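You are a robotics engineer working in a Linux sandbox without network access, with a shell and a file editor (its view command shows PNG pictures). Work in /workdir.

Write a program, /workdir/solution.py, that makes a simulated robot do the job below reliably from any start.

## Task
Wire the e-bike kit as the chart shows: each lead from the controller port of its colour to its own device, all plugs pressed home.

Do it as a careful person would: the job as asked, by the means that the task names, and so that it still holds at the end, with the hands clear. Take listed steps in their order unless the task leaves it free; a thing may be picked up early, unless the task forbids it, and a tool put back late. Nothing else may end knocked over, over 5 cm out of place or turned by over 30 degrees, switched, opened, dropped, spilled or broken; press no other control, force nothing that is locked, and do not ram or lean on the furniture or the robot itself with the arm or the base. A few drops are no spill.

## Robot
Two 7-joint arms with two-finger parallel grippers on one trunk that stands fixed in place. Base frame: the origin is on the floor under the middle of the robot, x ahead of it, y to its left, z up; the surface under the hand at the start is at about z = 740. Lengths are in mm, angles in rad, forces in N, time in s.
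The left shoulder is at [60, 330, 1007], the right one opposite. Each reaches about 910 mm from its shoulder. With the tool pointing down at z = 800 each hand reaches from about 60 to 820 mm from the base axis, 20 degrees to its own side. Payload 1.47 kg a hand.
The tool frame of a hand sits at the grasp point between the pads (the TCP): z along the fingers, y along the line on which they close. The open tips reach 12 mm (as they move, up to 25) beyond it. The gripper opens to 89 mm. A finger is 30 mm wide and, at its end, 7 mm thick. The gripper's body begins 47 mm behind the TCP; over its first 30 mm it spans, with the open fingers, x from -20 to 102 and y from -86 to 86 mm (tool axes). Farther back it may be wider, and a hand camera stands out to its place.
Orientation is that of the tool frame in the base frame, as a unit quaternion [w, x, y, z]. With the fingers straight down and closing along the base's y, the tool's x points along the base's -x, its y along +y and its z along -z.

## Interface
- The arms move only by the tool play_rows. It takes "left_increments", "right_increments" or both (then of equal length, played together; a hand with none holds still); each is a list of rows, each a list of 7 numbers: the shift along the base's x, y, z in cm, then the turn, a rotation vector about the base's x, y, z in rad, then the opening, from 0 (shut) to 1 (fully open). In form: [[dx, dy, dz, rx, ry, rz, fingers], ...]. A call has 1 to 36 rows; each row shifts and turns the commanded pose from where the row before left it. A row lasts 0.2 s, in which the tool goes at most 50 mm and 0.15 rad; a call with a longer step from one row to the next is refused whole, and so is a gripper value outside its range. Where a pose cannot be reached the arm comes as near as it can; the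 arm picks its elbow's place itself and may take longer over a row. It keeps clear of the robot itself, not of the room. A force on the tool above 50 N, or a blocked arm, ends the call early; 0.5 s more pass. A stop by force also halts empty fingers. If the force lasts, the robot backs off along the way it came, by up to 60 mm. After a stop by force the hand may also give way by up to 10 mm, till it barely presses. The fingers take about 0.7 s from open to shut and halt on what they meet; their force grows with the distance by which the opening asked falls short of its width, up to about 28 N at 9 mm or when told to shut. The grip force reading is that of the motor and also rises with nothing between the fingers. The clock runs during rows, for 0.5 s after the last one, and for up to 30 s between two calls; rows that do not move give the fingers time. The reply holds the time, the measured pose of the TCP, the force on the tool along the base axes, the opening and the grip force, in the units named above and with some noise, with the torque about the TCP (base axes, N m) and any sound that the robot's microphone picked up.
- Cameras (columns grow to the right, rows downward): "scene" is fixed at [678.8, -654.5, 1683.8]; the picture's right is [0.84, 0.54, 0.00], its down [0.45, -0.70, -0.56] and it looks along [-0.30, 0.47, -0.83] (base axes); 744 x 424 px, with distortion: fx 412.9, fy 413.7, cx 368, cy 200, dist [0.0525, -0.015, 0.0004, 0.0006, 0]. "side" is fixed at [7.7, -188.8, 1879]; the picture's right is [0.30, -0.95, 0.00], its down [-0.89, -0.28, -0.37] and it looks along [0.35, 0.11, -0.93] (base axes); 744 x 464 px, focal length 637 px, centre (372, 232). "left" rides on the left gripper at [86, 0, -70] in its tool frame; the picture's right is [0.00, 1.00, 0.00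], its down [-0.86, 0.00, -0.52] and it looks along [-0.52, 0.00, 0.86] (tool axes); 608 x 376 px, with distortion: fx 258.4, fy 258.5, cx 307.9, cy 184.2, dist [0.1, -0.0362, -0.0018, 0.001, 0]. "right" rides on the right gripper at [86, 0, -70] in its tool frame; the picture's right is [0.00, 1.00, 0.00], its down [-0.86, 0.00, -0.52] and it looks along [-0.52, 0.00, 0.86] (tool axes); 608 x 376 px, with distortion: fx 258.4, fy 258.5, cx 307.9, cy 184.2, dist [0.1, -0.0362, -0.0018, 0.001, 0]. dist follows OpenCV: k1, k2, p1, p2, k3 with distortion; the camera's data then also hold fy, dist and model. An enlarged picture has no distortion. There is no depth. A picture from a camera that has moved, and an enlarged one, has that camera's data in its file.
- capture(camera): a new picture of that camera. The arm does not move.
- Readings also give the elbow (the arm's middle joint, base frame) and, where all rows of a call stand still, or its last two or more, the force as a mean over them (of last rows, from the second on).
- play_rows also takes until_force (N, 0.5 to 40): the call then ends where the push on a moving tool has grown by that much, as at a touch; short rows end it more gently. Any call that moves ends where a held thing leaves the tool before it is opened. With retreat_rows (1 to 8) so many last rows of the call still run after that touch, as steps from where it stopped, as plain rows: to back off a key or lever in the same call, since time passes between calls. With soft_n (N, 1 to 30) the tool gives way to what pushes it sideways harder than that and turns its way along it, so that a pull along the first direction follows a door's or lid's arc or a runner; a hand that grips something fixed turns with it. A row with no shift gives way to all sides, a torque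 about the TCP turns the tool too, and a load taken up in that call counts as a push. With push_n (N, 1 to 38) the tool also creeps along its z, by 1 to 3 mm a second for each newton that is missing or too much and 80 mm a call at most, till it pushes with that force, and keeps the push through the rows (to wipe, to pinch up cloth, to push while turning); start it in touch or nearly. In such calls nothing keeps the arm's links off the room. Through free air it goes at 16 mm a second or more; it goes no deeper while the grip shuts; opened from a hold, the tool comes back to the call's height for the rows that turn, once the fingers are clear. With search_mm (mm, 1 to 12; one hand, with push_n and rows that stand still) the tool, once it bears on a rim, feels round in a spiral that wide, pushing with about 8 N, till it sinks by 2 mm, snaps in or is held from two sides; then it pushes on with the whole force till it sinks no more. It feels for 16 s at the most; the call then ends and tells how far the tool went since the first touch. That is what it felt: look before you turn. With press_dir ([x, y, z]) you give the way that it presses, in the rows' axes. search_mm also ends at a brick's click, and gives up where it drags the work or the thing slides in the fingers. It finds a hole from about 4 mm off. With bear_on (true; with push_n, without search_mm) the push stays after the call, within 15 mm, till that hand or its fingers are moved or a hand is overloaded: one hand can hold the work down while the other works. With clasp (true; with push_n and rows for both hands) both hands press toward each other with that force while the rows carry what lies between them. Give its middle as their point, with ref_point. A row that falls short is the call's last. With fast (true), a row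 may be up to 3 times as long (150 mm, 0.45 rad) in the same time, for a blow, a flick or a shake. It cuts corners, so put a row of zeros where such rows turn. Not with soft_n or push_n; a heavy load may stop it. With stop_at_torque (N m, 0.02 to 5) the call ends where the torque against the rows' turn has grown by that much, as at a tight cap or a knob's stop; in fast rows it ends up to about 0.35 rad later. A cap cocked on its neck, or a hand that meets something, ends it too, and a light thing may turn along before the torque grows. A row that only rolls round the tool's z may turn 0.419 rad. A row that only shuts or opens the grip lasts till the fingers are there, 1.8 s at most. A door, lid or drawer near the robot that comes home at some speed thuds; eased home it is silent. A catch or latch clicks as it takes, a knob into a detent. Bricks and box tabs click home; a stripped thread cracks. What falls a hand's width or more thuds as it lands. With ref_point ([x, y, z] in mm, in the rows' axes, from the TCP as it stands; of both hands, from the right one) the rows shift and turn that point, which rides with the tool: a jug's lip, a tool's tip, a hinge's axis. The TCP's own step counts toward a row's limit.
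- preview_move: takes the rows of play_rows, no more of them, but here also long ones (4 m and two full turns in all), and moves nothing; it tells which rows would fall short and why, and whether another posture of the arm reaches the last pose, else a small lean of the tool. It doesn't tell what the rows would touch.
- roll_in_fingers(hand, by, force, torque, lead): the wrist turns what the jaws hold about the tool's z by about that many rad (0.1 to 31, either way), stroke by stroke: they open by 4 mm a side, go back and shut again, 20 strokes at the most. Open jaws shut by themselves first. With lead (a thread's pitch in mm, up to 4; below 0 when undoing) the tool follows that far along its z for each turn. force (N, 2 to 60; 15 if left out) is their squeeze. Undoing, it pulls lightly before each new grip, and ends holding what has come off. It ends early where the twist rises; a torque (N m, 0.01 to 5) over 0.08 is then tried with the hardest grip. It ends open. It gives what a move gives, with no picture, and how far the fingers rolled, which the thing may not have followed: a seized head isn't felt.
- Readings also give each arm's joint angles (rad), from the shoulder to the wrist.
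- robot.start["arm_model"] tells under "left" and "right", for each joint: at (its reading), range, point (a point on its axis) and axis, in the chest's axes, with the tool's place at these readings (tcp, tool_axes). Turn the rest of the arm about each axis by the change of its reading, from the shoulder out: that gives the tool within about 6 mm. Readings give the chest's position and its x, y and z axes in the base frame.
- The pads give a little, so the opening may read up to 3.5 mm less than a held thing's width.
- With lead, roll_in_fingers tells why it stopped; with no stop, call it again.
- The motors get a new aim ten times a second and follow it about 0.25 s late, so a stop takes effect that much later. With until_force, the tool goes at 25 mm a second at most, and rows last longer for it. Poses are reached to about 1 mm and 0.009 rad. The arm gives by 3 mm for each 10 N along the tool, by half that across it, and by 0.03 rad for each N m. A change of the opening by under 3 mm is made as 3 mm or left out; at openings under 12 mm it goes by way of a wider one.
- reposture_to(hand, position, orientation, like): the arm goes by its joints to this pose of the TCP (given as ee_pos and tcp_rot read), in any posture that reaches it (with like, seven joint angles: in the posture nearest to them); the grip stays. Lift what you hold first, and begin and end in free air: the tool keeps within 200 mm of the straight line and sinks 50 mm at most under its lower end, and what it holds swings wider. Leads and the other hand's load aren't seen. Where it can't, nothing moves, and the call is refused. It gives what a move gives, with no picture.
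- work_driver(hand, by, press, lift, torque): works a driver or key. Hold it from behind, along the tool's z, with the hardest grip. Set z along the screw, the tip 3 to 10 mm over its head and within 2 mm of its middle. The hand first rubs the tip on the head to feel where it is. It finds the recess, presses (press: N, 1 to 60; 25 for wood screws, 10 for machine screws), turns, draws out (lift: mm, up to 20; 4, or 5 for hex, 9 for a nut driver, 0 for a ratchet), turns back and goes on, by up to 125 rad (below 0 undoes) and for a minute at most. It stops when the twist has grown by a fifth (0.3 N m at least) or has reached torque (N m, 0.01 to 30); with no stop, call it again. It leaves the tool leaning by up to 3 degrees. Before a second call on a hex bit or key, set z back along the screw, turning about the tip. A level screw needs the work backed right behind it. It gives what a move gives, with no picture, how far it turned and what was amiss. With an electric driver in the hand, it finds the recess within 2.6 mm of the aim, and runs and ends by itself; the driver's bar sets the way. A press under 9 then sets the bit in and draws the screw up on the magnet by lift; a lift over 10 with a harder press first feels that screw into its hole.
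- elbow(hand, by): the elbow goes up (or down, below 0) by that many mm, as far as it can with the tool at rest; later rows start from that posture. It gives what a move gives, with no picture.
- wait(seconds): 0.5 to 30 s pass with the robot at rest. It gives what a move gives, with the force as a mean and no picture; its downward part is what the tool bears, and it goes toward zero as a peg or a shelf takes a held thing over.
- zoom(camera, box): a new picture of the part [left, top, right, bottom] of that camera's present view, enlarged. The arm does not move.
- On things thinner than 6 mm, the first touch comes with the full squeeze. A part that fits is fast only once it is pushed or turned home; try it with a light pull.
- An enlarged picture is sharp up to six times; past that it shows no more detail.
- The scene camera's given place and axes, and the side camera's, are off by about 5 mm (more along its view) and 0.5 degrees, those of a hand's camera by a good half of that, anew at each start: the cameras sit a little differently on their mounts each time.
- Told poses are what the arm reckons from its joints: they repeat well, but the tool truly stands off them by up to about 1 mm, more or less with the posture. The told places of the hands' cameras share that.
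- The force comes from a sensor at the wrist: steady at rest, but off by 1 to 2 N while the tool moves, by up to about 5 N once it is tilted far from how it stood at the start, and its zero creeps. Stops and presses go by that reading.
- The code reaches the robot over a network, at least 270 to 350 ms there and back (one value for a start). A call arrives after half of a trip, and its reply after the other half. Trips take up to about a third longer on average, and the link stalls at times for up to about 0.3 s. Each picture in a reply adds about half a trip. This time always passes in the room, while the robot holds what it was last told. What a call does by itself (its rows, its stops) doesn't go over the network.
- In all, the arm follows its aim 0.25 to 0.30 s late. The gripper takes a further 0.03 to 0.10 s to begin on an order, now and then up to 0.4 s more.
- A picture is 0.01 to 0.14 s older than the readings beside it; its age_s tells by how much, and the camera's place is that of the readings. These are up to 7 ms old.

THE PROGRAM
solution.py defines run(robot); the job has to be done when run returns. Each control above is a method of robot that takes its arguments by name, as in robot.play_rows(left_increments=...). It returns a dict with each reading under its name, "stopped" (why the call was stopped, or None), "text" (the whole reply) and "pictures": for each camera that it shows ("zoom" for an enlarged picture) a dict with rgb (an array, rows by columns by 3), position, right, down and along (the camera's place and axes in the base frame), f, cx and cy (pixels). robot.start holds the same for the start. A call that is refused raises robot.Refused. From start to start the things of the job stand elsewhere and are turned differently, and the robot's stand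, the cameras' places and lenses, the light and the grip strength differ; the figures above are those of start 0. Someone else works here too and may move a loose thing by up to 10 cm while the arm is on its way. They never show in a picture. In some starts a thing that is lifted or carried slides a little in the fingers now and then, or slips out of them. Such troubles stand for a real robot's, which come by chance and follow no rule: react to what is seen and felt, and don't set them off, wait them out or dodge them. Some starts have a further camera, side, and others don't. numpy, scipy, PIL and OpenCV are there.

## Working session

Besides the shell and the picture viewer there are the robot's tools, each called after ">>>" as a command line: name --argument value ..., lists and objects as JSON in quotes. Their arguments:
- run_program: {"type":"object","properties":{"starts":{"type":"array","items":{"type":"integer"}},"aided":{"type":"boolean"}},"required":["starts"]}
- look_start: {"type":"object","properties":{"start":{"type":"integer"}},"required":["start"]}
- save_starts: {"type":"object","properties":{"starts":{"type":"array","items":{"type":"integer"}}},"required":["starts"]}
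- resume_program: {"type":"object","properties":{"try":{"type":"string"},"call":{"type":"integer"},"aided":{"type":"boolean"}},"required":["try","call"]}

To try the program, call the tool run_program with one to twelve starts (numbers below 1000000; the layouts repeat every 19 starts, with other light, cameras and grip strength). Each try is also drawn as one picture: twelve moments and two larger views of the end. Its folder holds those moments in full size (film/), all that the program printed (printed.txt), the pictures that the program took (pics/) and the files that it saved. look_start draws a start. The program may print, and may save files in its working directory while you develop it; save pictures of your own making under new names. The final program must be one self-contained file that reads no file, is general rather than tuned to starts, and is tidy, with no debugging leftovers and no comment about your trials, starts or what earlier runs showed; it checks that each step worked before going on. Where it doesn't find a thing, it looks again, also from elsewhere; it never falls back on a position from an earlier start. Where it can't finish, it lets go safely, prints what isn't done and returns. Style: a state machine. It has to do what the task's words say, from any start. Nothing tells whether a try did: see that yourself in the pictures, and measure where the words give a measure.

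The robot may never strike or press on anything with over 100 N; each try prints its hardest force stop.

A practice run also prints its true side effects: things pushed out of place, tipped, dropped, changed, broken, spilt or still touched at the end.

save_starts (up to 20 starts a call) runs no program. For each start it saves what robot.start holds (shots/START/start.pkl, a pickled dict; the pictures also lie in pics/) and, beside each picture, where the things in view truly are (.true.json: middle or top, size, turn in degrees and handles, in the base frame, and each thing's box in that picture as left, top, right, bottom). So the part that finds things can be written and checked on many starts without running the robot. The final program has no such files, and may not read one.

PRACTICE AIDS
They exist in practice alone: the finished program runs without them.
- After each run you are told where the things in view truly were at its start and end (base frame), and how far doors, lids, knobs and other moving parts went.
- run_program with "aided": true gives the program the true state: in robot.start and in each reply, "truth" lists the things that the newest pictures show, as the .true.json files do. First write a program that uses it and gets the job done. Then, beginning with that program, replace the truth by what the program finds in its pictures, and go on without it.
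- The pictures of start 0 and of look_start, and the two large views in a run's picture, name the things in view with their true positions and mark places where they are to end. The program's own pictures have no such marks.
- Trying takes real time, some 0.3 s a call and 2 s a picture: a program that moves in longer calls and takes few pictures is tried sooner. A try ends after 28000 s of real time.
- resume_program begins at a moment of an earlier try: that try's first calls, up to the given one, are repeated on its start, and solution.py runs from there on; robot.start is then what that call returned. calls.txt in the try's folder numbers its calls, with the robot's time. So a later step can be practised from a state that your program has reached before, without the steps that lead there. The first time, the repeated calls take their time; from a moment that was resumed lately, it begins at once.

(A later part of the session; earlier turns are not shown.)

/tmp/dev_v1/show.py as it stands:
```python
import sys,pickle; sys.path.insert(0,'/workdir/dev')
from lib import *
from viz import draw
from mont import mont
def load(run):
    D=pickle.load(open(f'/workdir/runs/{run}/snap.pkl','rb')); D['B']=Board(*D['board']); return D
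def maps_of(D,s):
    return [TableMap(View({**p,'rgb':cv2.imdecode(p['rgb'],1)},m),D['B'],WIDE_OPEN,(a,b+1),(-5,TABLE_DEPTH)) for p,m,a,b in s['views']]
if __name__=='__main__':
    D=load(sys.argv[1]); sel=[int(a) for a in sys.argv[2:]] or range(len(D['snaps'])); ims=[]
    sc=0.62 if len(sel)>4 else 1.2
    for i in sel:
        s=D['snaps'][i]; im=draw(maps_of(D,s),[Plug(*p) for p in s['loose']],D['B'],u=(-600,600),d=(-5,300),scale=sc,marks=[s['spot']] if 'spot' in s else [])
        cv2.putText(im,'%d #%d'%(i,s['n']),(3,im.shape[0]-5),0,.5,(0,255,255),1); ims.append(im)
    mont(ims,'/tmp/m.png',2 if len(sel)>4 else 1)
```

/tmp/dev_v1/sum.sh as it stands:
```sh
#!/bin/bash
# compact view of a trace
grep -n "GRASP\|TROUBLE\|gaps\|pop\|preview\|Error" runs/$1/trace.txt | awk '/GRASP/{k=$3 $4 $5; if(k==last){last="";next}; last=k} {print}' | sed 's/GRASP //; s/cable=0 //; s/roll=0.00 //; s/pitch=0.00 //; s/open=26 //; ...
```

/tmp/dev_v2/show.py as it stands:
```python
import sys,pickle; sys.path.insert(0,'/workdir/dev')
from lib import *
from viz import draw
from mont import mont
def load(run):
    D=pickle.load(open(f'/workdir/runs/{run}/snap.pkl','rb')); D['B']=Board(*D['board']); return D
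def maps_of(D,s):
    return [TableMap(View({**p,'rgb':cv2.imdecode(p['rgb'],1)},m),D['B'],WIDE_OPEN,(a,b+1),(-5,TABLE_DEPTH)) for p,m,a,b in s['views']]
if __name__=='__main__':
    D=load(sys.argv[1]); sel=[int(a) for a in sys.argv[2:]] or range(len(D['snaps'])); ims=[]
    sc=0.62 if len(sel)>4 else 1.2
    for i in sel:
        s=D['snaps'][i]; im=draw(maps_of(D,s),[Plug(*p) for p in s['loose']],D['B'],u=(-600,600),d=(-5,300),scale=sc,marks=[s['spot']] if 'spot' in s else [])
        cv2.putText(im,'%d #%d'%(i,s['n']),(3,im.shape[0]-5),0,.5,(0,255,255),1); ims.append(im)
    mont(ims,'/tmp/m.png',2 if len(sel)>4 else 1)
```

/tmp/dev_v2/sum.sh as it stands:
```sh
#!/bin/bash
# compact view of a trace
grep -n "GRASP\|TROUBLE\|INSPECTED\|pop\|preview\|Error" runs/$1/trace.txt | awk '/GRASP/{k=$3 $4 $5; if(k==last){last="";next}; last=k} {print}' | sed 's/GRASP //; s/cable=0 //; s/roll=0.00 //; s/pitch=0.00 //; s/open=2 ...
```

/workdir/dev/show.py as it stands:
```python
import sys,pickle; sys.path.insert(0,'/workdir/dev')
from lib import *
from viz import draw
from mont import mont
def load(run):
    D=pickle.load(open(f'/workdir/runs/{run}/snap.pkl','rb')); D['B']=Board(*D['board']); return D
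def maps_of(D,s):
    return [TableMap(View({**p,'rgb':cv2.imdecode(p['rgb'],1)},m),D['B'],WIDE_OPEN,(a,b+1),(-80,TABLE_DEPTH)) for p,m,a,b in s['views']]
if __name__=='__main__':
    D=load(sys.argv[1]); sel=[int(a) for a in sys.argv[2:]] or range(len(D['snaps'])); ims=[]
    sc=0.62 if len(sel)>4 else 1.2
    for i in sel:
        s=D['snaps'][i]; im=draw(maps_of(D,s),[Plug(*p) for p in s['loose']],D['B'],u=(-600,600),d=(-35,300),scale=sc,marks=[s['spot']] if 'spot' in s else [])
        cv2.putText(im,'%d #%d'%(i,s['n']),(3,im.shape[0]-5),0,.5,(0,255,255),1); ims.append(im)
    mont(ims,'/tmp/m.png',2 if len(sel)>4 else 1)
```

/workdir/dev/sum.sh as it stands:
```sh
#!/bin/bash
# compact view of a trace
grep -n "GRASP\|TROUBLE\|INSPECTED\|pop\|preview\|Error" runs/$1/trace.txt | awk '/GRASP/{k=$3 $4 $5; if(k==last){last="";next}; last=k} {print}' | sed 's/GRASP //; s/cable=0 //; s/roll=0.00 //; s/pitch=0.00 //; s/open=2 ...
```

>>> run_program --starts '[4,6,7,8,12,13,16,18]'

```text
start 4: the program ran to its end; ended at 1228 s after 590 calls; force stops 0; side effects: none; picture: runs/019_start4/film.png
truly, at the start (base frame, mm): red lead middle [415.0, 243.0, 743.0]; red plug middle [371.0, 66.0, 747.0], turned 168.0 degrees; red plug middle [444.0, 422.0, 747.0], turned -11.0 degrees; green lead middle [524.0, -300.0, 743.0]; green plug middle [554.0, -121.0, 747.0], turned -11.0 degrees; green plug middle [480.0, -477.0, 747.0], turned 168.0 degrees; white lead middle [545.0, 223.0, 743.0]; white plug middle [550.0, 41.0, 748.0], turned -21.0 degrees; white plug middle [538.0, 405.0, 747.0], turned 175.0 degrees; purple lead middle [373.0, -398.0, 743.0]; purple plug middle [363.0, -217.0, 747.0], turned 4.0 degrees; purple plug middle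 [389.0, -580.0, 747.0], turned -176.0 degrees; orange lead middle [477.0, -379.0, 743.0]; orange plug middle [512.0, -200.0, 747.0], turned -8.0 degrees; orange plug middle [458.0, -559.0, 747.0], turned 171.0 degrees; yellow lead middle [520.0, 52.0, 744.0]
truly, at the end (base frame, mm): red lead middle [509.0, 169.0, 768.0]; red plug middle [572.0, 28.0, 776.0], turned 87.0 degrees; red plug middle [572.0, 312.0, 776.0], turned -69.0 degrees; green lead middle [495.0, 82.0, 768.0]; green plug middle [572.0, 205.0, 776.0], turned -91.0 degrees; green plug middle [572.0, -44.0, 776.0], turned -89.0 degrees; white lead middle [472.0, 48.0, 759.0]; white plug middle [572.0, -8.0, 776.0], turned -92.0 degrees; white plug middle [572.0, 115.0, 776.0], turned -77.0 degrees; purple lead middle [474.0, -190.0, 760.0]; purple plug middle [572.0, -116.0, 776.0], turned 58.0 degrees; purple plug middle [572.0, -260.0, 776.0], turned -90.0 degrees; orange lead middle [497.0, -208.0, 760.0]; orange plug middle [572.0, -80.0, 776.0], turned -92.0 degrees; orange plug middle [572.0, -335.0, 776.0], turned -92.0 degrees; yellow lead middle [500.0, -280.0, 760.0]
All seven leads are wired.

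start 6: the program ran to its end; ended at 1168 s after 602 calls; force stops 0; side effects: none; picture: runs/019_start6/film.png
truly, at the start (base frame, mm): red lead middle [346.0, 150.0, 743.0]; red plug middle [357.0, -31.0, 747.0], turned -175.0 degrees; red plug middle [321.0, 331.0, 747.0], turned 6.0 degrees; green lead middle [487.0, -296.0, 743.0]; green plug middle [442.0, -119.0, 747.0], turned 12.0 degrees; green plug middle [517.0, -475.0, 747.0], turned -169.0 degrees; white lead middle [483.0, 206.0, 744.0]; white plug middle [493.0, 24.0, 747.0], turned -175.0 degrees; white plug middle [459.0, 386.0, 747.0], turned -4.0 degrees; purple lead middle [292.0, -289.0, 743.0]; purple plug middle [293.0, -107.0, 747.0], turned -2.0 degrees; purple plug middle [276.0, -470.0, 747.0], turned 177.0 degrees; orange lead middle [409.0, -303.0, 743.0]; orange plug middle [406.0, -121.0, 747.0], turned -1.0 degrees; orange plug middle [409.0, -486.0, 747.0], turned -174.0 degrees; yellow lead middle [449.0, 275.0, 743.0]
truly, at the end (base frame, mm): red lead middle [459.0, 220.0, 770.0]; red plug middle [522.0, 78.0, 776.0], turned -90.0 degrees; red plug middle [522.0, 362.0, 776.0], turned -94.0 degrees; green lead middle [444.0, 130.0, 765.0]; green plug middle [522.0, 255.0, 776.0], turned 111.0 degrees; green plug middle [522.0, 6.0, 776.0], turned -95.0 degrees; white lead middle [423.0, 103.0, 758.0]; white plug middle [522.0, 42.0, 776.0], turned 92.0 degrees; white plug middle [522.0, 165.0, 776.0], turned -93.0 degrees; purple lead middle [424.0, -138.0, 760.0]; purple plug middle [522.0, -66.0, 776.0], turned -89.0 degrees; purple plug middle [522.0, -210.0, 776.0], turned -91.0 degrees; orange lead middle [448.0, -157.0, 761.0]; orange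 plug middle [522.0, -30.0, 776.0], turned -88.0 degrees; orange plug middle [522.0, -285.0, 776.0], turned -91.0 degrees; yellow lead middle [448.0, -231.0, 763.0]
All seven leads are wired.

start 7: the program ran to its end; ended at 1801 s after 832 calls; force stops 1, the hardest at 50 N; side effects: eb purple lead a is still touched; eb white lead is still touched; picture: runs/019_start7/film.png
truly, at the start (base frame, mm): red lead middle [414.0, 371.0, 744.0]; red plug middle [346.0, 200.0, 747.0], turned 165.0 degrees; red plug middle [465.0, 545.0, 747.0], turned -16.0 degrees; green lead middle [486.0, -222.0, 743.0]; green plug middle [484.0, -40.0, 747.0], turned -1.0 degrees; green plug middle [474.0, -403.0, 747.0], turned 178.0 degrees; white lead middle [442.0, 265.0, 743.0]; white plug middle [435.0, 83.0, 747.0], turned 180.0 degrees; white plug middle [435.0, 447.0, 747.0], turned -14.0 degrees; purple lead middle [374.0, -336.0, 743.0]; purple plug middle [318.0, -167.0, 751.0], turned 147.0 degrees; purple plug middle [408.0, -514.0, 747.0], turned -164.0 degrees; orange lead middle [415.0, -167.0, 743.0]; orange plug middle [434.0, 14.0, 747.0], turned -8.0 degrees; orange plug middle [383.0, -346.0, 747.0], turned 172.0 degrees; yellow lead middle [401.0, 224.0, 743.0]
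truly, at the end (base frame, mm): red lead middle [461.0, 270.0, 763.0]; red plug middle [522.0, 128.0, 776.0], turned 91.0 degrees; red plug middle [522.0, 412.0, 777.0], turned 168.0 degrees; green lead middle [446.0, 180.0, 759.0]; green plug middle [522.0, 305.0, 776.0], turned 88.0 degrees; green plug middle [522.0, 56.0, 775.0], turned -97.0 degrees; white lead middle [457.0, 84.0, 765.0]; white plug middle [521.0, 89.0, 776.0], turned -149.0 degrees; white plug middle [519.0, 210.0, 776.0], turned -179.0 degrees; purple lead middle [400.0, -93.0, 754.0]; purple plug middle [452.0, 4.0, 751.0], turned -114.0 degrees; purple plug middle [522.0, -160.0, 776.0], turned -90.0 degrees; orange lead middle [453.0, -105.0, 754.0]; orange plug middle [522.0, 20.0, 775.0], turned 11.0 degrees; orange plug middle [521.0, -235.0, 776.0], turned -87.0 degrees; yellow lead middle [450.0, -181.0, 759.0]
 ~~~~~~~~~^^^^^^^^^^^^^^^^^^^^^^^^^^^^^^^^^^^^^^^
  File "solution.py", line 296, in move
    went = self.play(hand, self.rows(hand, poses, step), **limits)
  File "solution.py", line 287, in play
    self.reply = self.robot.play_rows(**{f"{hand}_increments": rows[begin:begin + MOST_ROWS]}, **limits)
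                 ~~~~~~~~~~~~~~~~~~~~^^^^^^^^^^^^^^^^^^^^^^^^^^^^^^^^^^^^^^^^^^^^^^^^^^^^^^^^^^^^^^^^^^^
  File "solution.py", line 1450, in g
    if r.get('clock',0)>CAP: raise RuntimeError('sim time cap')
                             ^^^^^^^^^^^^^^^^^^^^^^^^^^^^^^^^^^
RuntimeError: sim time cap

start 8: the program ran to its end; ended at 1297 s after 599 calls; force stops 0; side effects: none; picture: runs/019_start8/film.png
truly, at the start (base frame, mm): red lead middle [400.0, 256.0, 745.0]; red plug middle [348.0, 82.0, 747.0], turned 165.0 degrees; red plug middle [434.0, 434.0, 747.0], turned -13.0 degrees; green lead middle [474.0, -365.0, 743.0]; green plug middle [480.0, -183.0, 747.0], turned -4.0 degrees; green plug middle [454.0, -546.0, 747.0], turned 176.0 degrees; white lead middle [516.0, 248.0, 743.0]; white plug middle [519.0, 57.0, 747.0], turned 174.0 degrees; white plug middle [554.0, 419.0, 747.0], turned -6.0 degrees; purple lead middle [335.0, -394.0, 744.0]; purple plug middle [316.0, -216.0, 748.0], turned -24.0 degrees; purple plug middle [328.0, -574.0, 747.0], turned 180.0 degrees; orange lead middle [345.0, -330.0, 743.0]; orange plug middle [275.0, -167.0, 747.0], turned 28.0 degrees; orange plug middle [398.0, -503.0, 747.0], turned -159.0 degrees; yellow lead middle [391.0, 205.0, 744.0]
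truly, at the end (base frame, mm): red lead middle [461.0, 170.0, 771.0]; red plug middle [522.0, 28.0, 776.0], turned 89.0 degrees; red plug middle [522.0, 312.0, 776.0], turned 88.0 degrees; green lead middle [446.0, 81.0, 760.0]; green plug middle [522.0, 205.0, 776.0], turned 90.0 degrees; white lead middle [430.0, 71.0, 759.0]; white plug middle [522.0, -8.0, 776.0], turned 36.0 degrees; white plug middle [522.0, 115.0, 776.0], turned -88.0 degrees; purple lead middle [424.0, -189.0, 761.0]; purple plug middle [521.0, -116.0, 776.0], turned -100.0 degrees; purple plug middle [522.0, -260.0, 776.0], turned -86.0 degrees; orange lead middle [445.0, -207.0, 768.0]; orange plug middle [522.0, -80.0, 776.0], turned -92.0 degrees; orange plug middle [522.0, -335.0, 776.0], turned -76.0 degrees; yellow lead middle [448.0, -281.0, 763.0]; yellow plug middle [522.0, -410.0, 776.0], turned -91.0 degrees
All seven leads are wired.

start 12: the program ran to its end; ended at 978 s after 476 calls; force stops 0; side effects: none; picture: runs/019_start12/film.png
truly, at the start (base frame, mm): red lead middle [428.0, 259.0, 743.0]; red plug middle [394.0, 80.0, 747.0], turned 176.0 degrees; red plug middle [460.0, 439.0, 747.0], turned -11.0 degrees; green lead middle [563.0, -299.0, 745.0]; green plug middle [557.0, -120.0, 747.0], turned -173.0 degrees; green plug middle [547.0, -479.0, 747.0], turned -8.0 degrees; white lead middle [558.0, 209.0, 743.0]; white plug middle [570.0, 27.0, 747.0], turned -174.0 degrees; white plug middle [533.0, 389.0, 747.0], turned 6.0 degrees; purple lead middle [469.0, -230.0, 743.0]; purple plug middle [512.0, -54.0, 747.0], turned -16.0 degrees; purple plug middle [412.0, -403.0, 747.0], turned 164.0 degrees; orange lead middle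 [547.0, -402.0, 744.0]; orange plug middle [510.0, -226.0, 747.0], turned 13.0 degrees; orange plug middle [575.0, -582.0, 747.0], turned -164.0 degrees; yellow lead middle [443.0, 143.0, 743.0]
truly, at the end (base frame, mm): red lead middle [559.0, 170.0, 769.0]; red plug middle [622.0, 28.0, 776.0], turned 89.0 degrees; red plug middle [622.0, 312.0, 776.0], turned -103.0 degrees; green lead middle [547.0, 78.0, 764.0]; green plug middle [622.0, 205.0, 776.0], turned 84.0 degrees; white lead middle [523.0, 53.0, 757.0]; white plug middle [622.0, -8.0, 776.0], turned 92.0 degrees; white plug middle [622.0, 115.0, 776.0], turned -89.0 degrees; purple lead middle [524.0, -188.0, 759.0]; purple plug middle [622.0, -116.0, 776.0], turned 79.0 degrees; purple plug middle [622.0, -260.0, 776.0], turned -90.0 degrees; orange lead middle [551.0, -208.0, 763.0]; yellow lead middle [549.0, -282.0, 761.0]; yellow plug middle [622.0, -410.0, 776.0], turned 90.0 degrees; yellow plug middle [622.0, -152.0, 776.0], turned -92.0 degrees; blue lead middle [564.0, -335.0, 766.0]
All seven leads are wired.

start 13: the program ran to its end; ended at 1089 s after 531 calls; force stops 0; side effects: none; picture: runs/019_start13/film.png
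truly, at the start (base frame, mm): red lead middle [373.0, 232.0, 743.0]; red plug middle [396.0, 51.0, 747.0], turned -171.0 degrees; red plug middle [337.0, 410.0, 747.0], turned 10.0 degrees; green lead middle [533.0, -349.0, 743.0]; green plug middle [491.0, -167.0, 747.0], turned 28.0 degrees; green plug middle [514.0, -531.0, 747.0], turned 32.0 degrees; white lead middle [488.0, 169.0, 743.0]; white plug middle [493.0, -12.0, 747.0], turned -176.0 degrees; white plug middle [468.0, 350.0, 747.0], turned 4.0 degrees; purple lead middle [364.0, -221.0, 743.0]; purple plug middle [335.0, -42.0, 747.0], turned 7.0 degrees; purple plug middle [378.0, -403.0, 747.0], turned -174.0 degrees; orange lead middle [491.0, -276.0, 743.0]; orange plug middle [459.0, -97.0, 747.0], turned 8.0 degrees; orange plug middle [508.0, -457.0, 747.0], turned -173.0 degrees; yellow lead middle [530.0, 147.0, 743.0]
truly, at the end (base frame, mm): red lead middle [509.0, 168.0, 764.0]; red plug middle [572.0, 28.0, 776.0], turned 74.0 degrees; red plug middle [572.0, 312.0, 776.0], turned -87.0 degrees; green lead middle [491.0, 84.0, 759.0]; green plug middle [572.0, 205.0, 776.0], turned -134.0 degrees; green plug middle [572.0, -44.0, 776.0], turned -88.0 degrees; white lead middle [501.0, 88.0, 764.0]; white plug middle [571.0, -8.0, 777.0], turned 94.0 degrees; white plug middle [572.0, 115.0, 776.0], turned 90.0 degrees; purple lead middle [474.0, -188.0, 760.0]; purple plug middle [572.0, -116.0, 776.0], turned 80.0 degrees; purple plug middle [572.0, -260.0, 776.0], turned -91.0 degrees; orange lead middle [499.0, -207.0, 759.0]; orange plug middle [572.0, -80.0, 776.0], turned -94.0 degrees; orange plug middle [572.0, -335.0, 776.0], turned -95.0 degrees; yellow lead middle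 [497.0, -282.0, 764.0]
All seven leads are wired.

start 16: the program ran to its end; ended at 1146 s after 547 calls; force stops 0; side effects: none; picture: runs/019_start16/film.png
truly, at the start (base frame, mm): red lead middle [344.0, 230.0, 743.0]; red plug middle [330.0, 49.0, 747.0], turned 177.0 degrees; red plug middle [344.0, 412.0, 747.0], turned -2.0 degrees; green lead middle [533.0, -140.0, 743.0]; green plug middle [551.0, 41.0, 747.0], turned -8.0 degrees; green plug middle [500.0, -319.0, 747.0], turned 172.0 degrees; white lead middle [543.0, 349.0, 745.0]; white plug middle [544.0, 165.0, 747.0], turned 171.0 degrees; white plug middle [592.0, 525.0, 747.0], turned -9.0 degrees; purple lead middle [369.0, -156.0, 744.0]; purple plug middle [415.0, 20.0, 747.0], turned -15.0 degrees; purple plug middle [322.0, -331.0, 747.0], turned 165.0 degrees; orange lead middle [498.0, -244.0, 744.0]; orange plug middle [540.0, -68.0, 747.0], turned -13.0 degrees; orange plug middle [462.0, -423.0, 747.0], turned 167.0 degrees; yellow lead middle [493.0, 204.0, 743.0]
truly, at the end (base frame, mm): red lead middle [508.0, 269.0, 770.0]; red plug middle [572.0, 128.0, 776.0], turned -91.0 degrees; red plug middle [572.0, 412.0, 776.0], turned 83.0 degrees; green lead middle [495.0, 181.0, 766.0]; green plug middle [572.0, 305.0, 776.0], turned 88.0 degrees; green plug middle [572.0, 56.0, 776.0], turned -90.0 degrees; white lead middle [470.0, 157.0, 758.0]; white plug middle [572.0, 92.0, 776.0], turned 99.0 degrees; white plug middle [572.0, 215.0, 776.0], turned -87.0 degrees; purple lead middle [474.0, -85.0, 761.0]; purple plug middle [572.0, -16.0, 776.0], turned -49.0 degrees; purple plug middle [572.0, -160.0, 776.0], turned -86.0 degrees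; orange lead middle [498.0, -107.0, 760.0]; orange plug middle [572.0, 20.0, 776.0], turned 91.0 degrees; orange plug middle [572.0, -235.0, 776.0], turned -92.0 degrees; yellow lead middle [499.0, -181.0, 762.0]
All seven leads are wired.

start 18: the program ran to its end; ended at 1106 s after 547 calls; force stops 0; side effects: none; picture: runs/019_start18/film.png
truly, at the start (base frame, mm): red lead middle [359.0, 315.0, 743.0]; red plug middle [374.0, 134.0, 747.0], turned -173.0 degrees; red plug middle [330.0, 495.0, 747.0], turned 7.0 degrees; green lead middle [546.0, -207.0, 743.0]; green plug middle [531.0, -30.0, 747.0], turned 0.0 degrees; green plug middle [521.0, -394.0, 747.0], turned 178.0 degrees; white lead middle [490.0, 220.0, 744.0]; white plug middle [480.0, 39.0, 747.0], turned -2.0 degrees; white plug middle [491.0, 402.0, 747.0], turned 177.0 degrees; purple lead middle [360.0, -228.0, 743.0]; purple plug middle [345.0, -47.0, 747.0], turned 3.0 degrees; purple plug middle [359.0, -410.0, 747.0], turned -178.0 degrees; orange lead middle [502.0, -276.0, 743.0]; orange plug middle [525.0, -96.0, 747.0], turned -9.0 degrees; orange plug middle [465.0, -454.0, 747.0], turned 170.0 degrees; yellow lead middle [482.0, 260.0, 743.0]
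truly, at the end (base frame, mm): red lead middle [509.0, 269.0, 769.0]; red plug middle [572.0, 128.0, 776.0], turned -96.0 degrees; red plug middle [572.0, 412.0, 776.0], turned -93.0 degrees; green lead middle [494.0, 178.0, 764.0]; green plug middle [572.0, 305.0, 776.0], turned 88.0 degrees; green plug middle [572.0, 56.0, 777.0], turned -81.0 degrees; white lead middle [474.0, 146.0, 757.0]; white plug middle [572.0, 92.0, 776.0], turned -113.0 degrees; white plug middle [572.0, 215.0, 776.0], turned -89.0 degrees; purple lead middle [474.0, -88.0, 760.0]; purple plug middle [572.0, -16.0, 776.0], turned 82.0 degrees; purple plug middle [572.0, -160.0, 776.0], turned -92.0 degrees; orange lead middle [499.0, -108.0, 759.0]; orange plug middle [572.0, 20.0, 776.0], turned -89.0 degrees; yellow lead middle [499.0, -180.0, 761.0]; yellow plug middle [572.0, -310.0, 776.0], turned -94.0 degrees
All seven leads are wired.
```

```bash
cd /workdir; bash dev/sum.sh 019_start7 125; grep -n "force on the tool.*50\|above 50\|blocked" runs/019_start7/trace.txt | cut -c1-200; python3 dev/show.py 019_start7 0 1 3 5 7 9 11 12 13 15 17 20
```

```text
26: left red port=None spot=(516,71) yaw=76 like=0.98
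54: left white port=None spot=(417,175) yaw=108 like=0.86
58: TROUBLE aim -> LET_GO (420,175)/107/0.91C (419,175,7.0)/-80/0.73
70: left white port=white spot=(72,100) yaw=-90 lane=220 like=0.93
110: TROUBLE choose -> DRAW_OUT 
116: #83 t214 l n6 uf=None -> (70,36,55.5) F[0.6, -0.1, 0.4] w14.5 j7 0.28 HEARD pop 
132: left red port=red spot=(201,160) yaw=-89 open=21 lane=220 like=0.98
142: TROUBLE take -> LET_GO 
155: left red port=red spot=(201,160) yaw=-89 open=21 lane=220 like=0.98
165: TROUBLE take -> LET_GO 
178: left red port=None spot=(540,230) yaw=104 like=0.97
206: left white port=white spot=(-14,166) yaw=-83 lane=140 like=0.89
247: TROUBLE choose -> DRAW_OUT 
252: #178 t443 l n6 uf=None -> (71,37,55.5) F[0.8, -0.3, 0.6] w14.5 j7 0.21 HEARD pop 
268: left red port=red spot=(266,154) yaw=-80 open=21 lane=220 like=0.98
310: left red port=battery spot=(351,252) yaw=115 pitch=-0.16 like=0.97
352: left green port=display spot=(-67,51) yaw=90 open=21 roll=-0.08 lane=220 like=0.98
393: left green port=green spot=(-8,170) yaw=-84 open=21 like=0.98
435: left orange port=orange spot=(13,97) yaw=71 lane=140 like=0.97
475: right orange port=horn spot=(-305,149) yaw=-73 like=0.96
519: right yellow port=throttle spot=(30,142) yaw=-98 lane=100 like=0.94
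560: right yellow port=yellow spot=(-38,154) yaw=88 like=0.97
602: right blue port=blue spot=(-38,228) yaw=98 lane=140 like=0.98
645: right blue port=pedal sensor spot=(-381,198) yaw=-99 like=0.99
686: right purple port=purple spot=(-192,141) yaw=109 open=21 lane=140 like=0.97
775: TROUBLE push -> LAY_DOWN 
791: right purple port=purple spot=(-60,242) yaw=92 lane=220 like=0.97
834: right purple port=tail lamp spot=(-291,73) yaw=-56 open=20 roll=0.15 like=0.90
846: TROUBLE take -> LET_GO 
859: right purple port=None spot=(-289,67) yaw=149 open=21 like=0.94
863: TROUBLE aim -> LET_GO (-294,59)/143/0.75 (-293,61,7.0)/-31/0.96C
874: TROUBLE choose -> DRAW_OUT 
879: #652 t1398 l n6 uf=None -> (-37,37,55.4) F[-0.1, -0.1, 1.8] w14.0 j7 -0.06 HEARD pop 
895: left white port=white spot=(-83,171) yaw=-70 open=21 lane=140 like=0.88
936: left white port=headlamp spot=(275,183) yaw=84 pitch=-0.08 like=0.85
975: right purple port=tail lamp spot=(-118,139) yaw=-81 open=21 lane=220 like=0.95
1017: left purple port=purple spot=(130,146) yaw=77 open=21 like=0.97
1032: TROUBLE carry -> LAY_DOWN 
1049: left purple port=purple spot=(68,148) yaw=43 open=21 like=0.96
1064: TROUBLE carry -> LAY_DOWN 
1081: left purple port=purple spot=(23,123) yaw=18 open=21 like=0.97
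1096: TROUBLE carry -> LAY_DOWN 
1113: left purple port=purple spot=(20,114) yaw=15 open=21 like=0.97
1128: TROUBLE carry -> LAY_DOWN 
1150: if r.get('clock',0)>CAP: raise RuntimeError('sim time cap')
1152:RuntimeError: sim time cap
```

View /tmp/m.png

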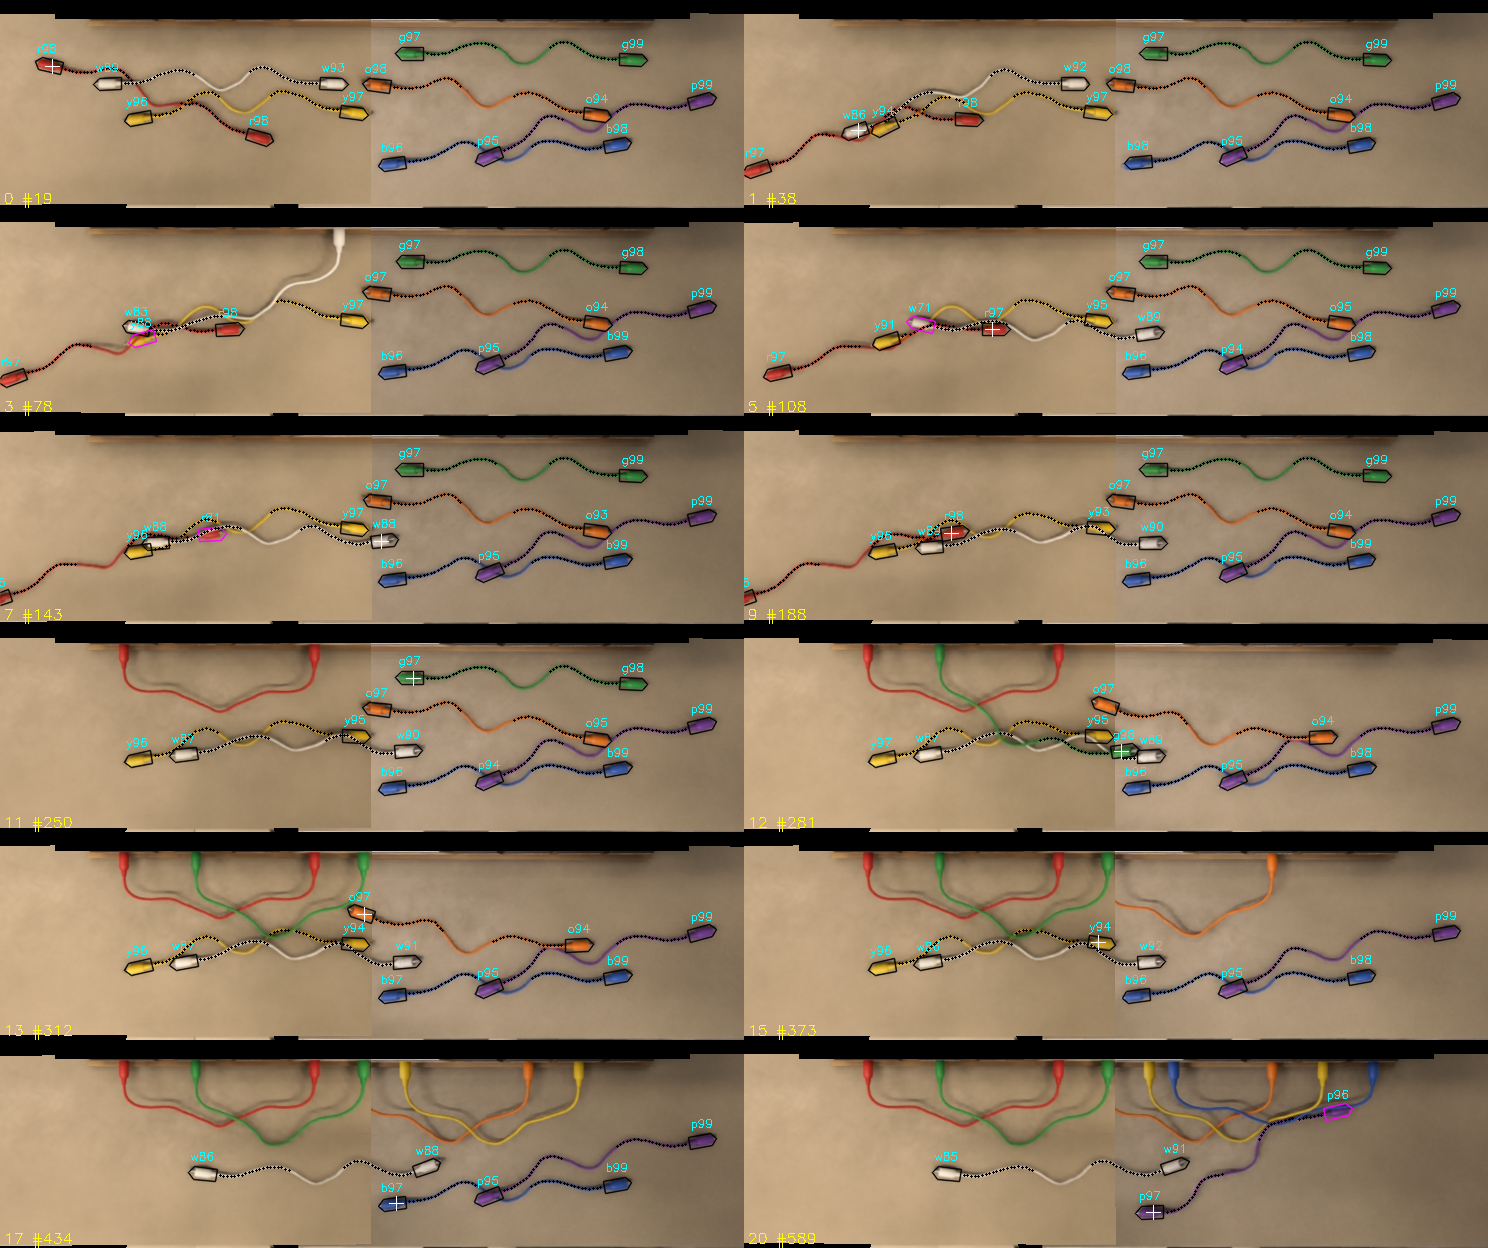

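```bash
cd /workdir && grep -n "STOP" runs/019_start7/trace.txt | grep -v "uf=3.0" | cut -c1-170; sed -n '1120,1149p' runs/019_start7/trace.txt | cut -c1-140;  python3 dev/show.py 019_start7 18 19 21 22 24 25 26 27 28 30
```

```text
778:     #582 t1253 r n15 uf=4.0 -> (-66,241,29.0) F[0.4, -1.3, 0.4] w14.5 j7 -0.60  STOP stopped in row 15 (right hand): the force on the tool changed by as mu
845:     #631 t1350 r n1 uf=None -> (-291,75,37.4) F[-0.2, -1.4, 0.9] w10.0 j7 0.83  STOP stopped in row 1 (right hand): the force on the tool passed its limit 
1031:     #762 t1644 l n17 uf=6.0 -> (48,117,82.4) F[1.8, 3.8, 1.1] w14.5 j7 0.41  STOP stopped in row 10 (left hand): the force on the tool changed by as muc
1034:     #764 t1648 l n10 uf=5.0 -> (51,156,87.3) F[3.3, 3.7, 1.1] w14.5 j7 1.00  STOP stopped in row 8 (left hand): the force on the tool changed by as much
1036:     #766 t1654 l n16 uf=4.0 -> (48,132,30.4) F[0.2, 1.0, 3.7] w14.5 j7 0.63  STOP stopped in row 16 (left hand): the force on the tool changed by as muc
1063:     #784 t1693 l n12 uf=6.0 -> (12,116,82.5) F[1.4, 3.8, 1.3] w14.5 j7 0.24  STOP stopped in row 7 (left hand): the force on the tool changed by as much
1066:     #786 t1697 l n11 uf=5.0 -> (16,136,87.6) F[2.6, 4.8, 1.1] w14.5 j7 1.20  STOP stopped in row 11 (left hand): the force on the tool changed by as muc
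1068:     #788 t1704 l n15 uf=4.0 -> (11,116,30.9) F[1.3, 2.0, 3.2] w14.5 j7 0.21  STOP stopped in row 15 (left hand): the force on the tool changed by as muc
1095:     #806 t1743 l n10 uf=6.0 -> (-13,100,83.0) F[1.0, 3.4, 1.5] w14.0 j7 0.10  STOP stopped in row 7 (left hand): the force on the tool changed by as much
1098:     #808 t1746 l n13 uf=5.0 -> (10,127,87.0) F[2.8, 3.8, 1.0] w14.0 j7 0.52  STOP stopped in row 7 (left hand): the force on the tool changed by as much
1100:     #810 t1752 l n16 uf=4.0 -> (-6,106,32.6) F[1.5, 3.7, 3.2] w14.0 j7 0.18  STOP stopped in row 16 (left hand): the force on the tool changed by as muc
1127:     #828 t1792 l n9 uf=6.0 -> (-19,93,82.5) F[1.1, 3.8, 1.3] w14.5 j7 0.05  STOP stopped in row 6 (left hand): the force on the tool changed by as much
1130:     #830 t1795 l n17 uf=5.0 -> (-3,108,87.3) F[2.2, 3.7, 1.1] w14.5 j7 0.43  STOP stopped in row 7 (left hand): the force on the tool changed by as much
     #823 t1780 l n3 uf=6.0 -> (21,115,44.1) F[-0.3, 0.5, 2.3] w20.8 j7 0.14  
     #824 t1781 l n4 uf=3.0 -> (21,115,31.8) F[-0.2, 0.7, 2.7] w20.8 j7 0.12  
     #825 t1783 l n11 uf=3.0 -> (21,115,29.2) F[-0.3, 0.5, 3.5] w20.8 j7 0.13  STOP stopped in row 5 (left hand): the force on the tool chan
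     #826 t1785 l n1 uf=None -> (21,115,29.6) F[-0.4, 0.5, 3.0] w20.8 j7 0.13  
     #827 t1786 l n1 uf=None -> (21,115,30.0) F[0.0, 1.2, 2.9] w14.5 j7 0.13  
   held [ 5.7  0.  23. ]
== CARRY #827
     #828 t1792 l n9 uf=6.0 -> (-19,93,82.5) F[1.1, 3.8, 1.3] w14.5 j7 0.05  STOP stopped in row 6 (left hand): the force on the tool change
   TROUBLE carry -> LAY_DOWN 
== LAY_DOWN #828
     #830 t1795 l n17 uf=5.0 -> (-3,108,87.3) F[2.2, 3.7, 1.1] w14.5 j7 0.43  STOP stopped in row 7 (left hand): the force on the tool chang
     #831 t1797 l n4 uf=5.0 -> (-18,95,87.6) F[1.6, 5.1, 1.1] w14.5 j7 0.07  
Traceback (most recent call last):
  File "solution.py", line 1493, in run
    try: j.run()
         ~~~~~^^
  File "solution.py", line 1131, in run
    state = getattr(self, state.name.lower())()
  File "solution.py", line 1462, in g
    n0=j.arms.robot.n; _FITS.clear(); _log('== %s #%d'%(name.upper(),n0)); r=f(j); P=j.planner
                                                                             ~^^^
  File "solution.py", line 1370, in lay_down
    arms.move(hand, down, step=4.0, until_force=4.0)
    ~~~~~~~~~^^^^^^^^^^^^^^^^^^^^^^^^^^^^^^^^^^^^^^^
  File "solution.py", line 296, in move
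    went = self.play(hand, self.rows(hand, poses, step), **limits)
  File "solution.py", line 287, in play
    self.reply = self.robot.play_rows(**{f"{hand}_increments": rows[begin:begin + MOST_ROWS]}, **limits)
                 ~~~~~~~~~~~~~~~~~~~~^^^^^^^^^^^^^^^^^^^^^^^^^^^^^^^^^^^^^^^^^^^^^^^^^^^^^^^^^^^^^^^^^^^
  File "solution.py", line 1450, in g
```

View /tmp/m.png

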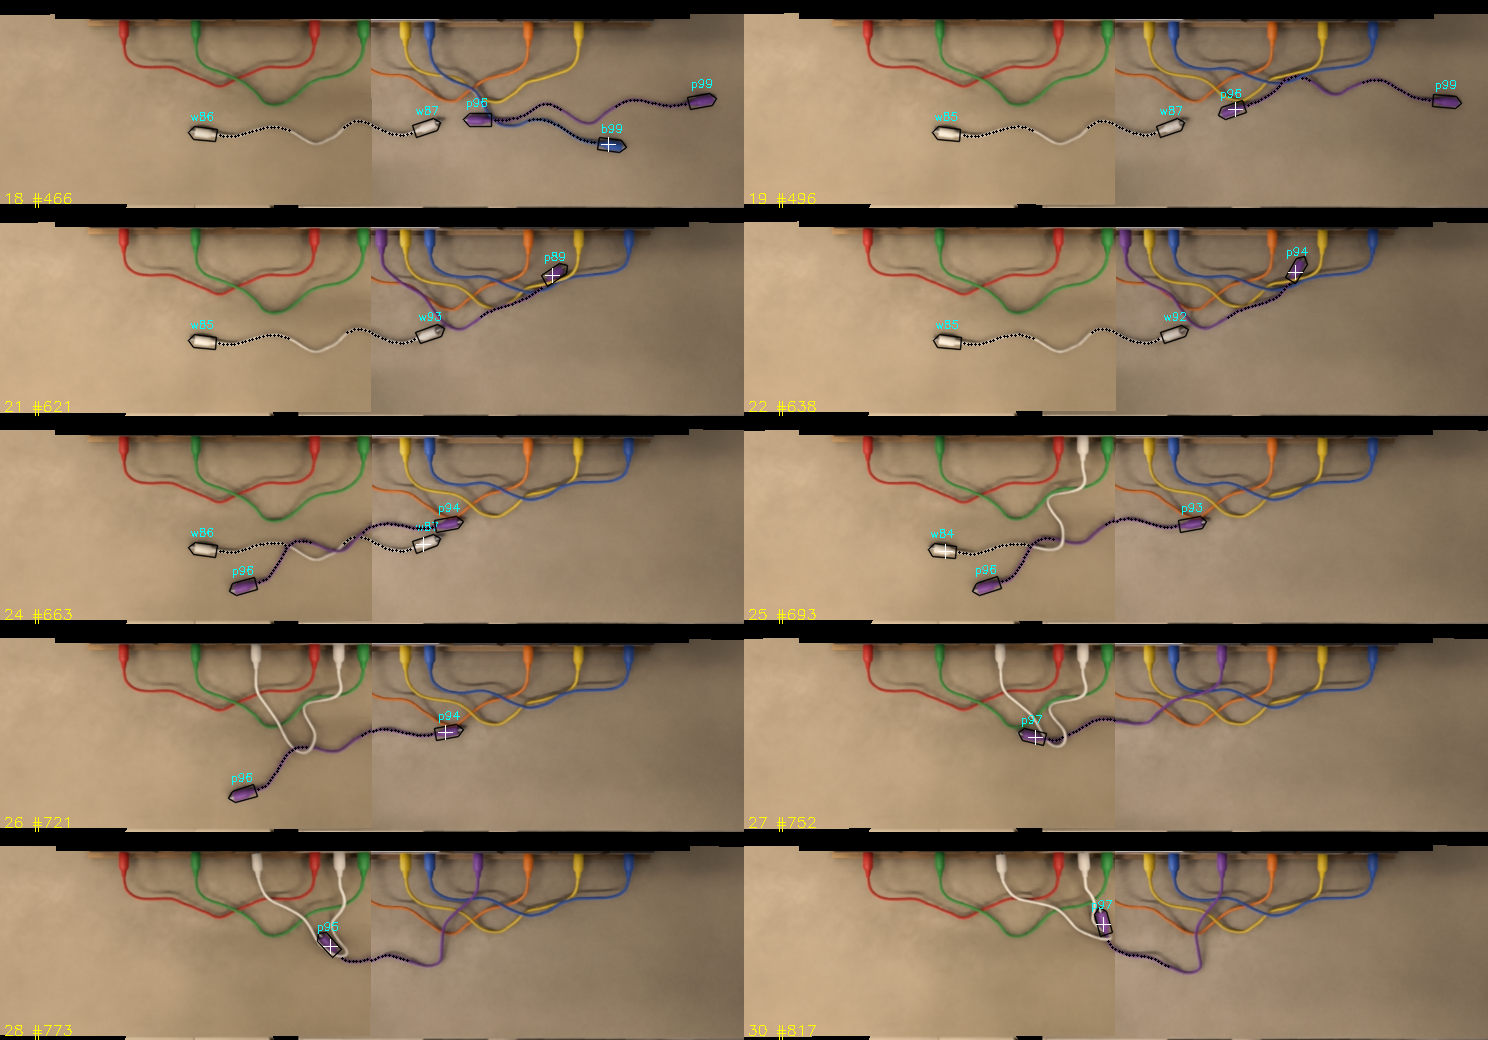

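```bash
cd /workdir && sed -n '838,848p' runs/019_start7/trace.txt | cut -c1-200; for s in 4 6 8 12 13 16 18; do echo "--- $s"; bash dev/sum.sh 019_start$s 110 | grep "None\|TROUBLE\|pop\|preview"; done; python3 dev/pushes.py 019
```

```text
   GRASP right purple port=tail lamp cable=0 spot=(-289,73,7.0) yaw=-57 open=20 roll=0.15 pitch=0.00 lane=85 like=0.87
== TAKE #625
     #626 t1339 r n1 uf=None -> (-292,76,150.3) F[0.3, -1.4, -0.3] w19.5 j7 1.14  
     #627 t1344 r n3 uf=6.0 -> (-290,76,46.4) F[0.5, -1.5, 0.4] w19.5 j7 0.89  
     #628 t1346 r n4 uf=3.0 -> (-292,75,34.4) F[1.7, -2.2, 1.9] w19.2 j7 0.84  
     #629 t1348 r n11 uf=3.0 -> (-291,75,32.7) F[1.1, -1.8, 1.7] w19.5 j7 0.81  STOP stopped in row 6 (right hand): the force on the tool changed by as muc
     #630 t1349 r n1 uf=None -> (-292,75,33.3) F[1.3, -2.1, 1.3] w19.5 j7 0.82  
     #631 t1350 r n1 uf=None -> (-291,75,37.4) F[-0.2, -1.4, 0.9] w10.0 j7 0.83  STOP stopped in row 1 (right hand): the force on the tool passed its limit 
   TROUBLE take -> LET_GO 
== LET_GO #631
     #632 t1352 r n1 uf=None -> (-291,73,37.3) F[0.9, -1.2, 1.3] w21.5 j7 0.83  
--- 4
28: right orange port=None spot=(-127,74) yaw=82 like=0.98
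171: TROUBLE push -> LAY_DOWN 
226: left red port=None spot=(153,208) yaw=-103 like=0.97
422: right green port=None cable=184 spot=(-209,76) yaw=61 open=20 like=0.97
--- 6
28: left yellow port=None spot=(138,136) yaw=-106 like=0.95
537: TROUBLE push -> LAY_DOWN 
594: left red port=None spot=(203,240) yaw=76 like=0.98
--- 8
37: left yellow port=None spot=(111,142) yaw=-89 like=0.97
73: left red port=None spot=(512,126) yaw=82 like=0.98
109: left white port=None spot=(493,-17) yaw=84 pitch=0.15 like=0.95
351: TROUBLE choose -> DRAW_OUT 
356: #269 t627 r n6 uf=None -> (-331,38,55.4) F[-0.5, -1.0, 0.0] w14.4 j7 -0.28 HEARD pop 
--- 12
200: right orange port=None spot=(-132,86) yaw=-120 like=0.98
--- 13
28: right yellow port=None spot=(52,49) yaw=-86 open=20 roll=0.15 like=0.98
57: left white port=None spot=(73,92) yaw=-88 like=0.93
434: left white port=None spot=(290,130) yaw=86 like=0.86
--- 16
34: left white port=None spot=(499,-8) yaw=84 like=0.93
61: right green port=None cable=64 spot=(-274,71) yaw=-116 open=20 like=0.98
89: right green port=None cable=58 spot=(-185,121) yaw=65 open=20 like=0.96
285: left yellow port=None spot=(12,83) yaw=-86 open=21 like=0.98
--- 18
26: left yellow port=None spot=(74,51) yaw=-73 open=20 roll=0.15 like=0.96
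54: left red port=None spot=(122,210) yaw=-85 like=0.99
247: TROUBLE push -> LAY_DOWN 
first touch [ 3.2   5.77  7.1   8.2   9.1  10.96 15.  ]
advance to 11N [2.8 3.  3.4 3.7 4.  4.4 5.1]
peak [11.6  13.04 14.2  14.8  15.5  16.33 19.  ]
at snap [12. 14. 16. 17. 18. 19. 22.]
115 ok; of them not first: [] []
grip {'start12': '28.0', 'start13': '27.8', 'start16': '27.9', 'start18': '28.0', 'start4/': '24.2', 'start6/': '28.1', 'start7/': '28.1', 'start8/': '26.9'}
failed [('1', 0, 10.3, 3.7), ('4', 0, 5.0, 1.0), ('4', 1, 4.0, 1.0), ('4', 2, 5.0, 0.3), ('6', 0, 8.6, 2.4), ('6', 1, 10.1, 1.9), ('6', 2, 8.0, 0.0), ('7', 0, 5.9, 3.1), ('7', 1, 6.2, 2.8), ('7', 2, 6.0, 0.0)]
```

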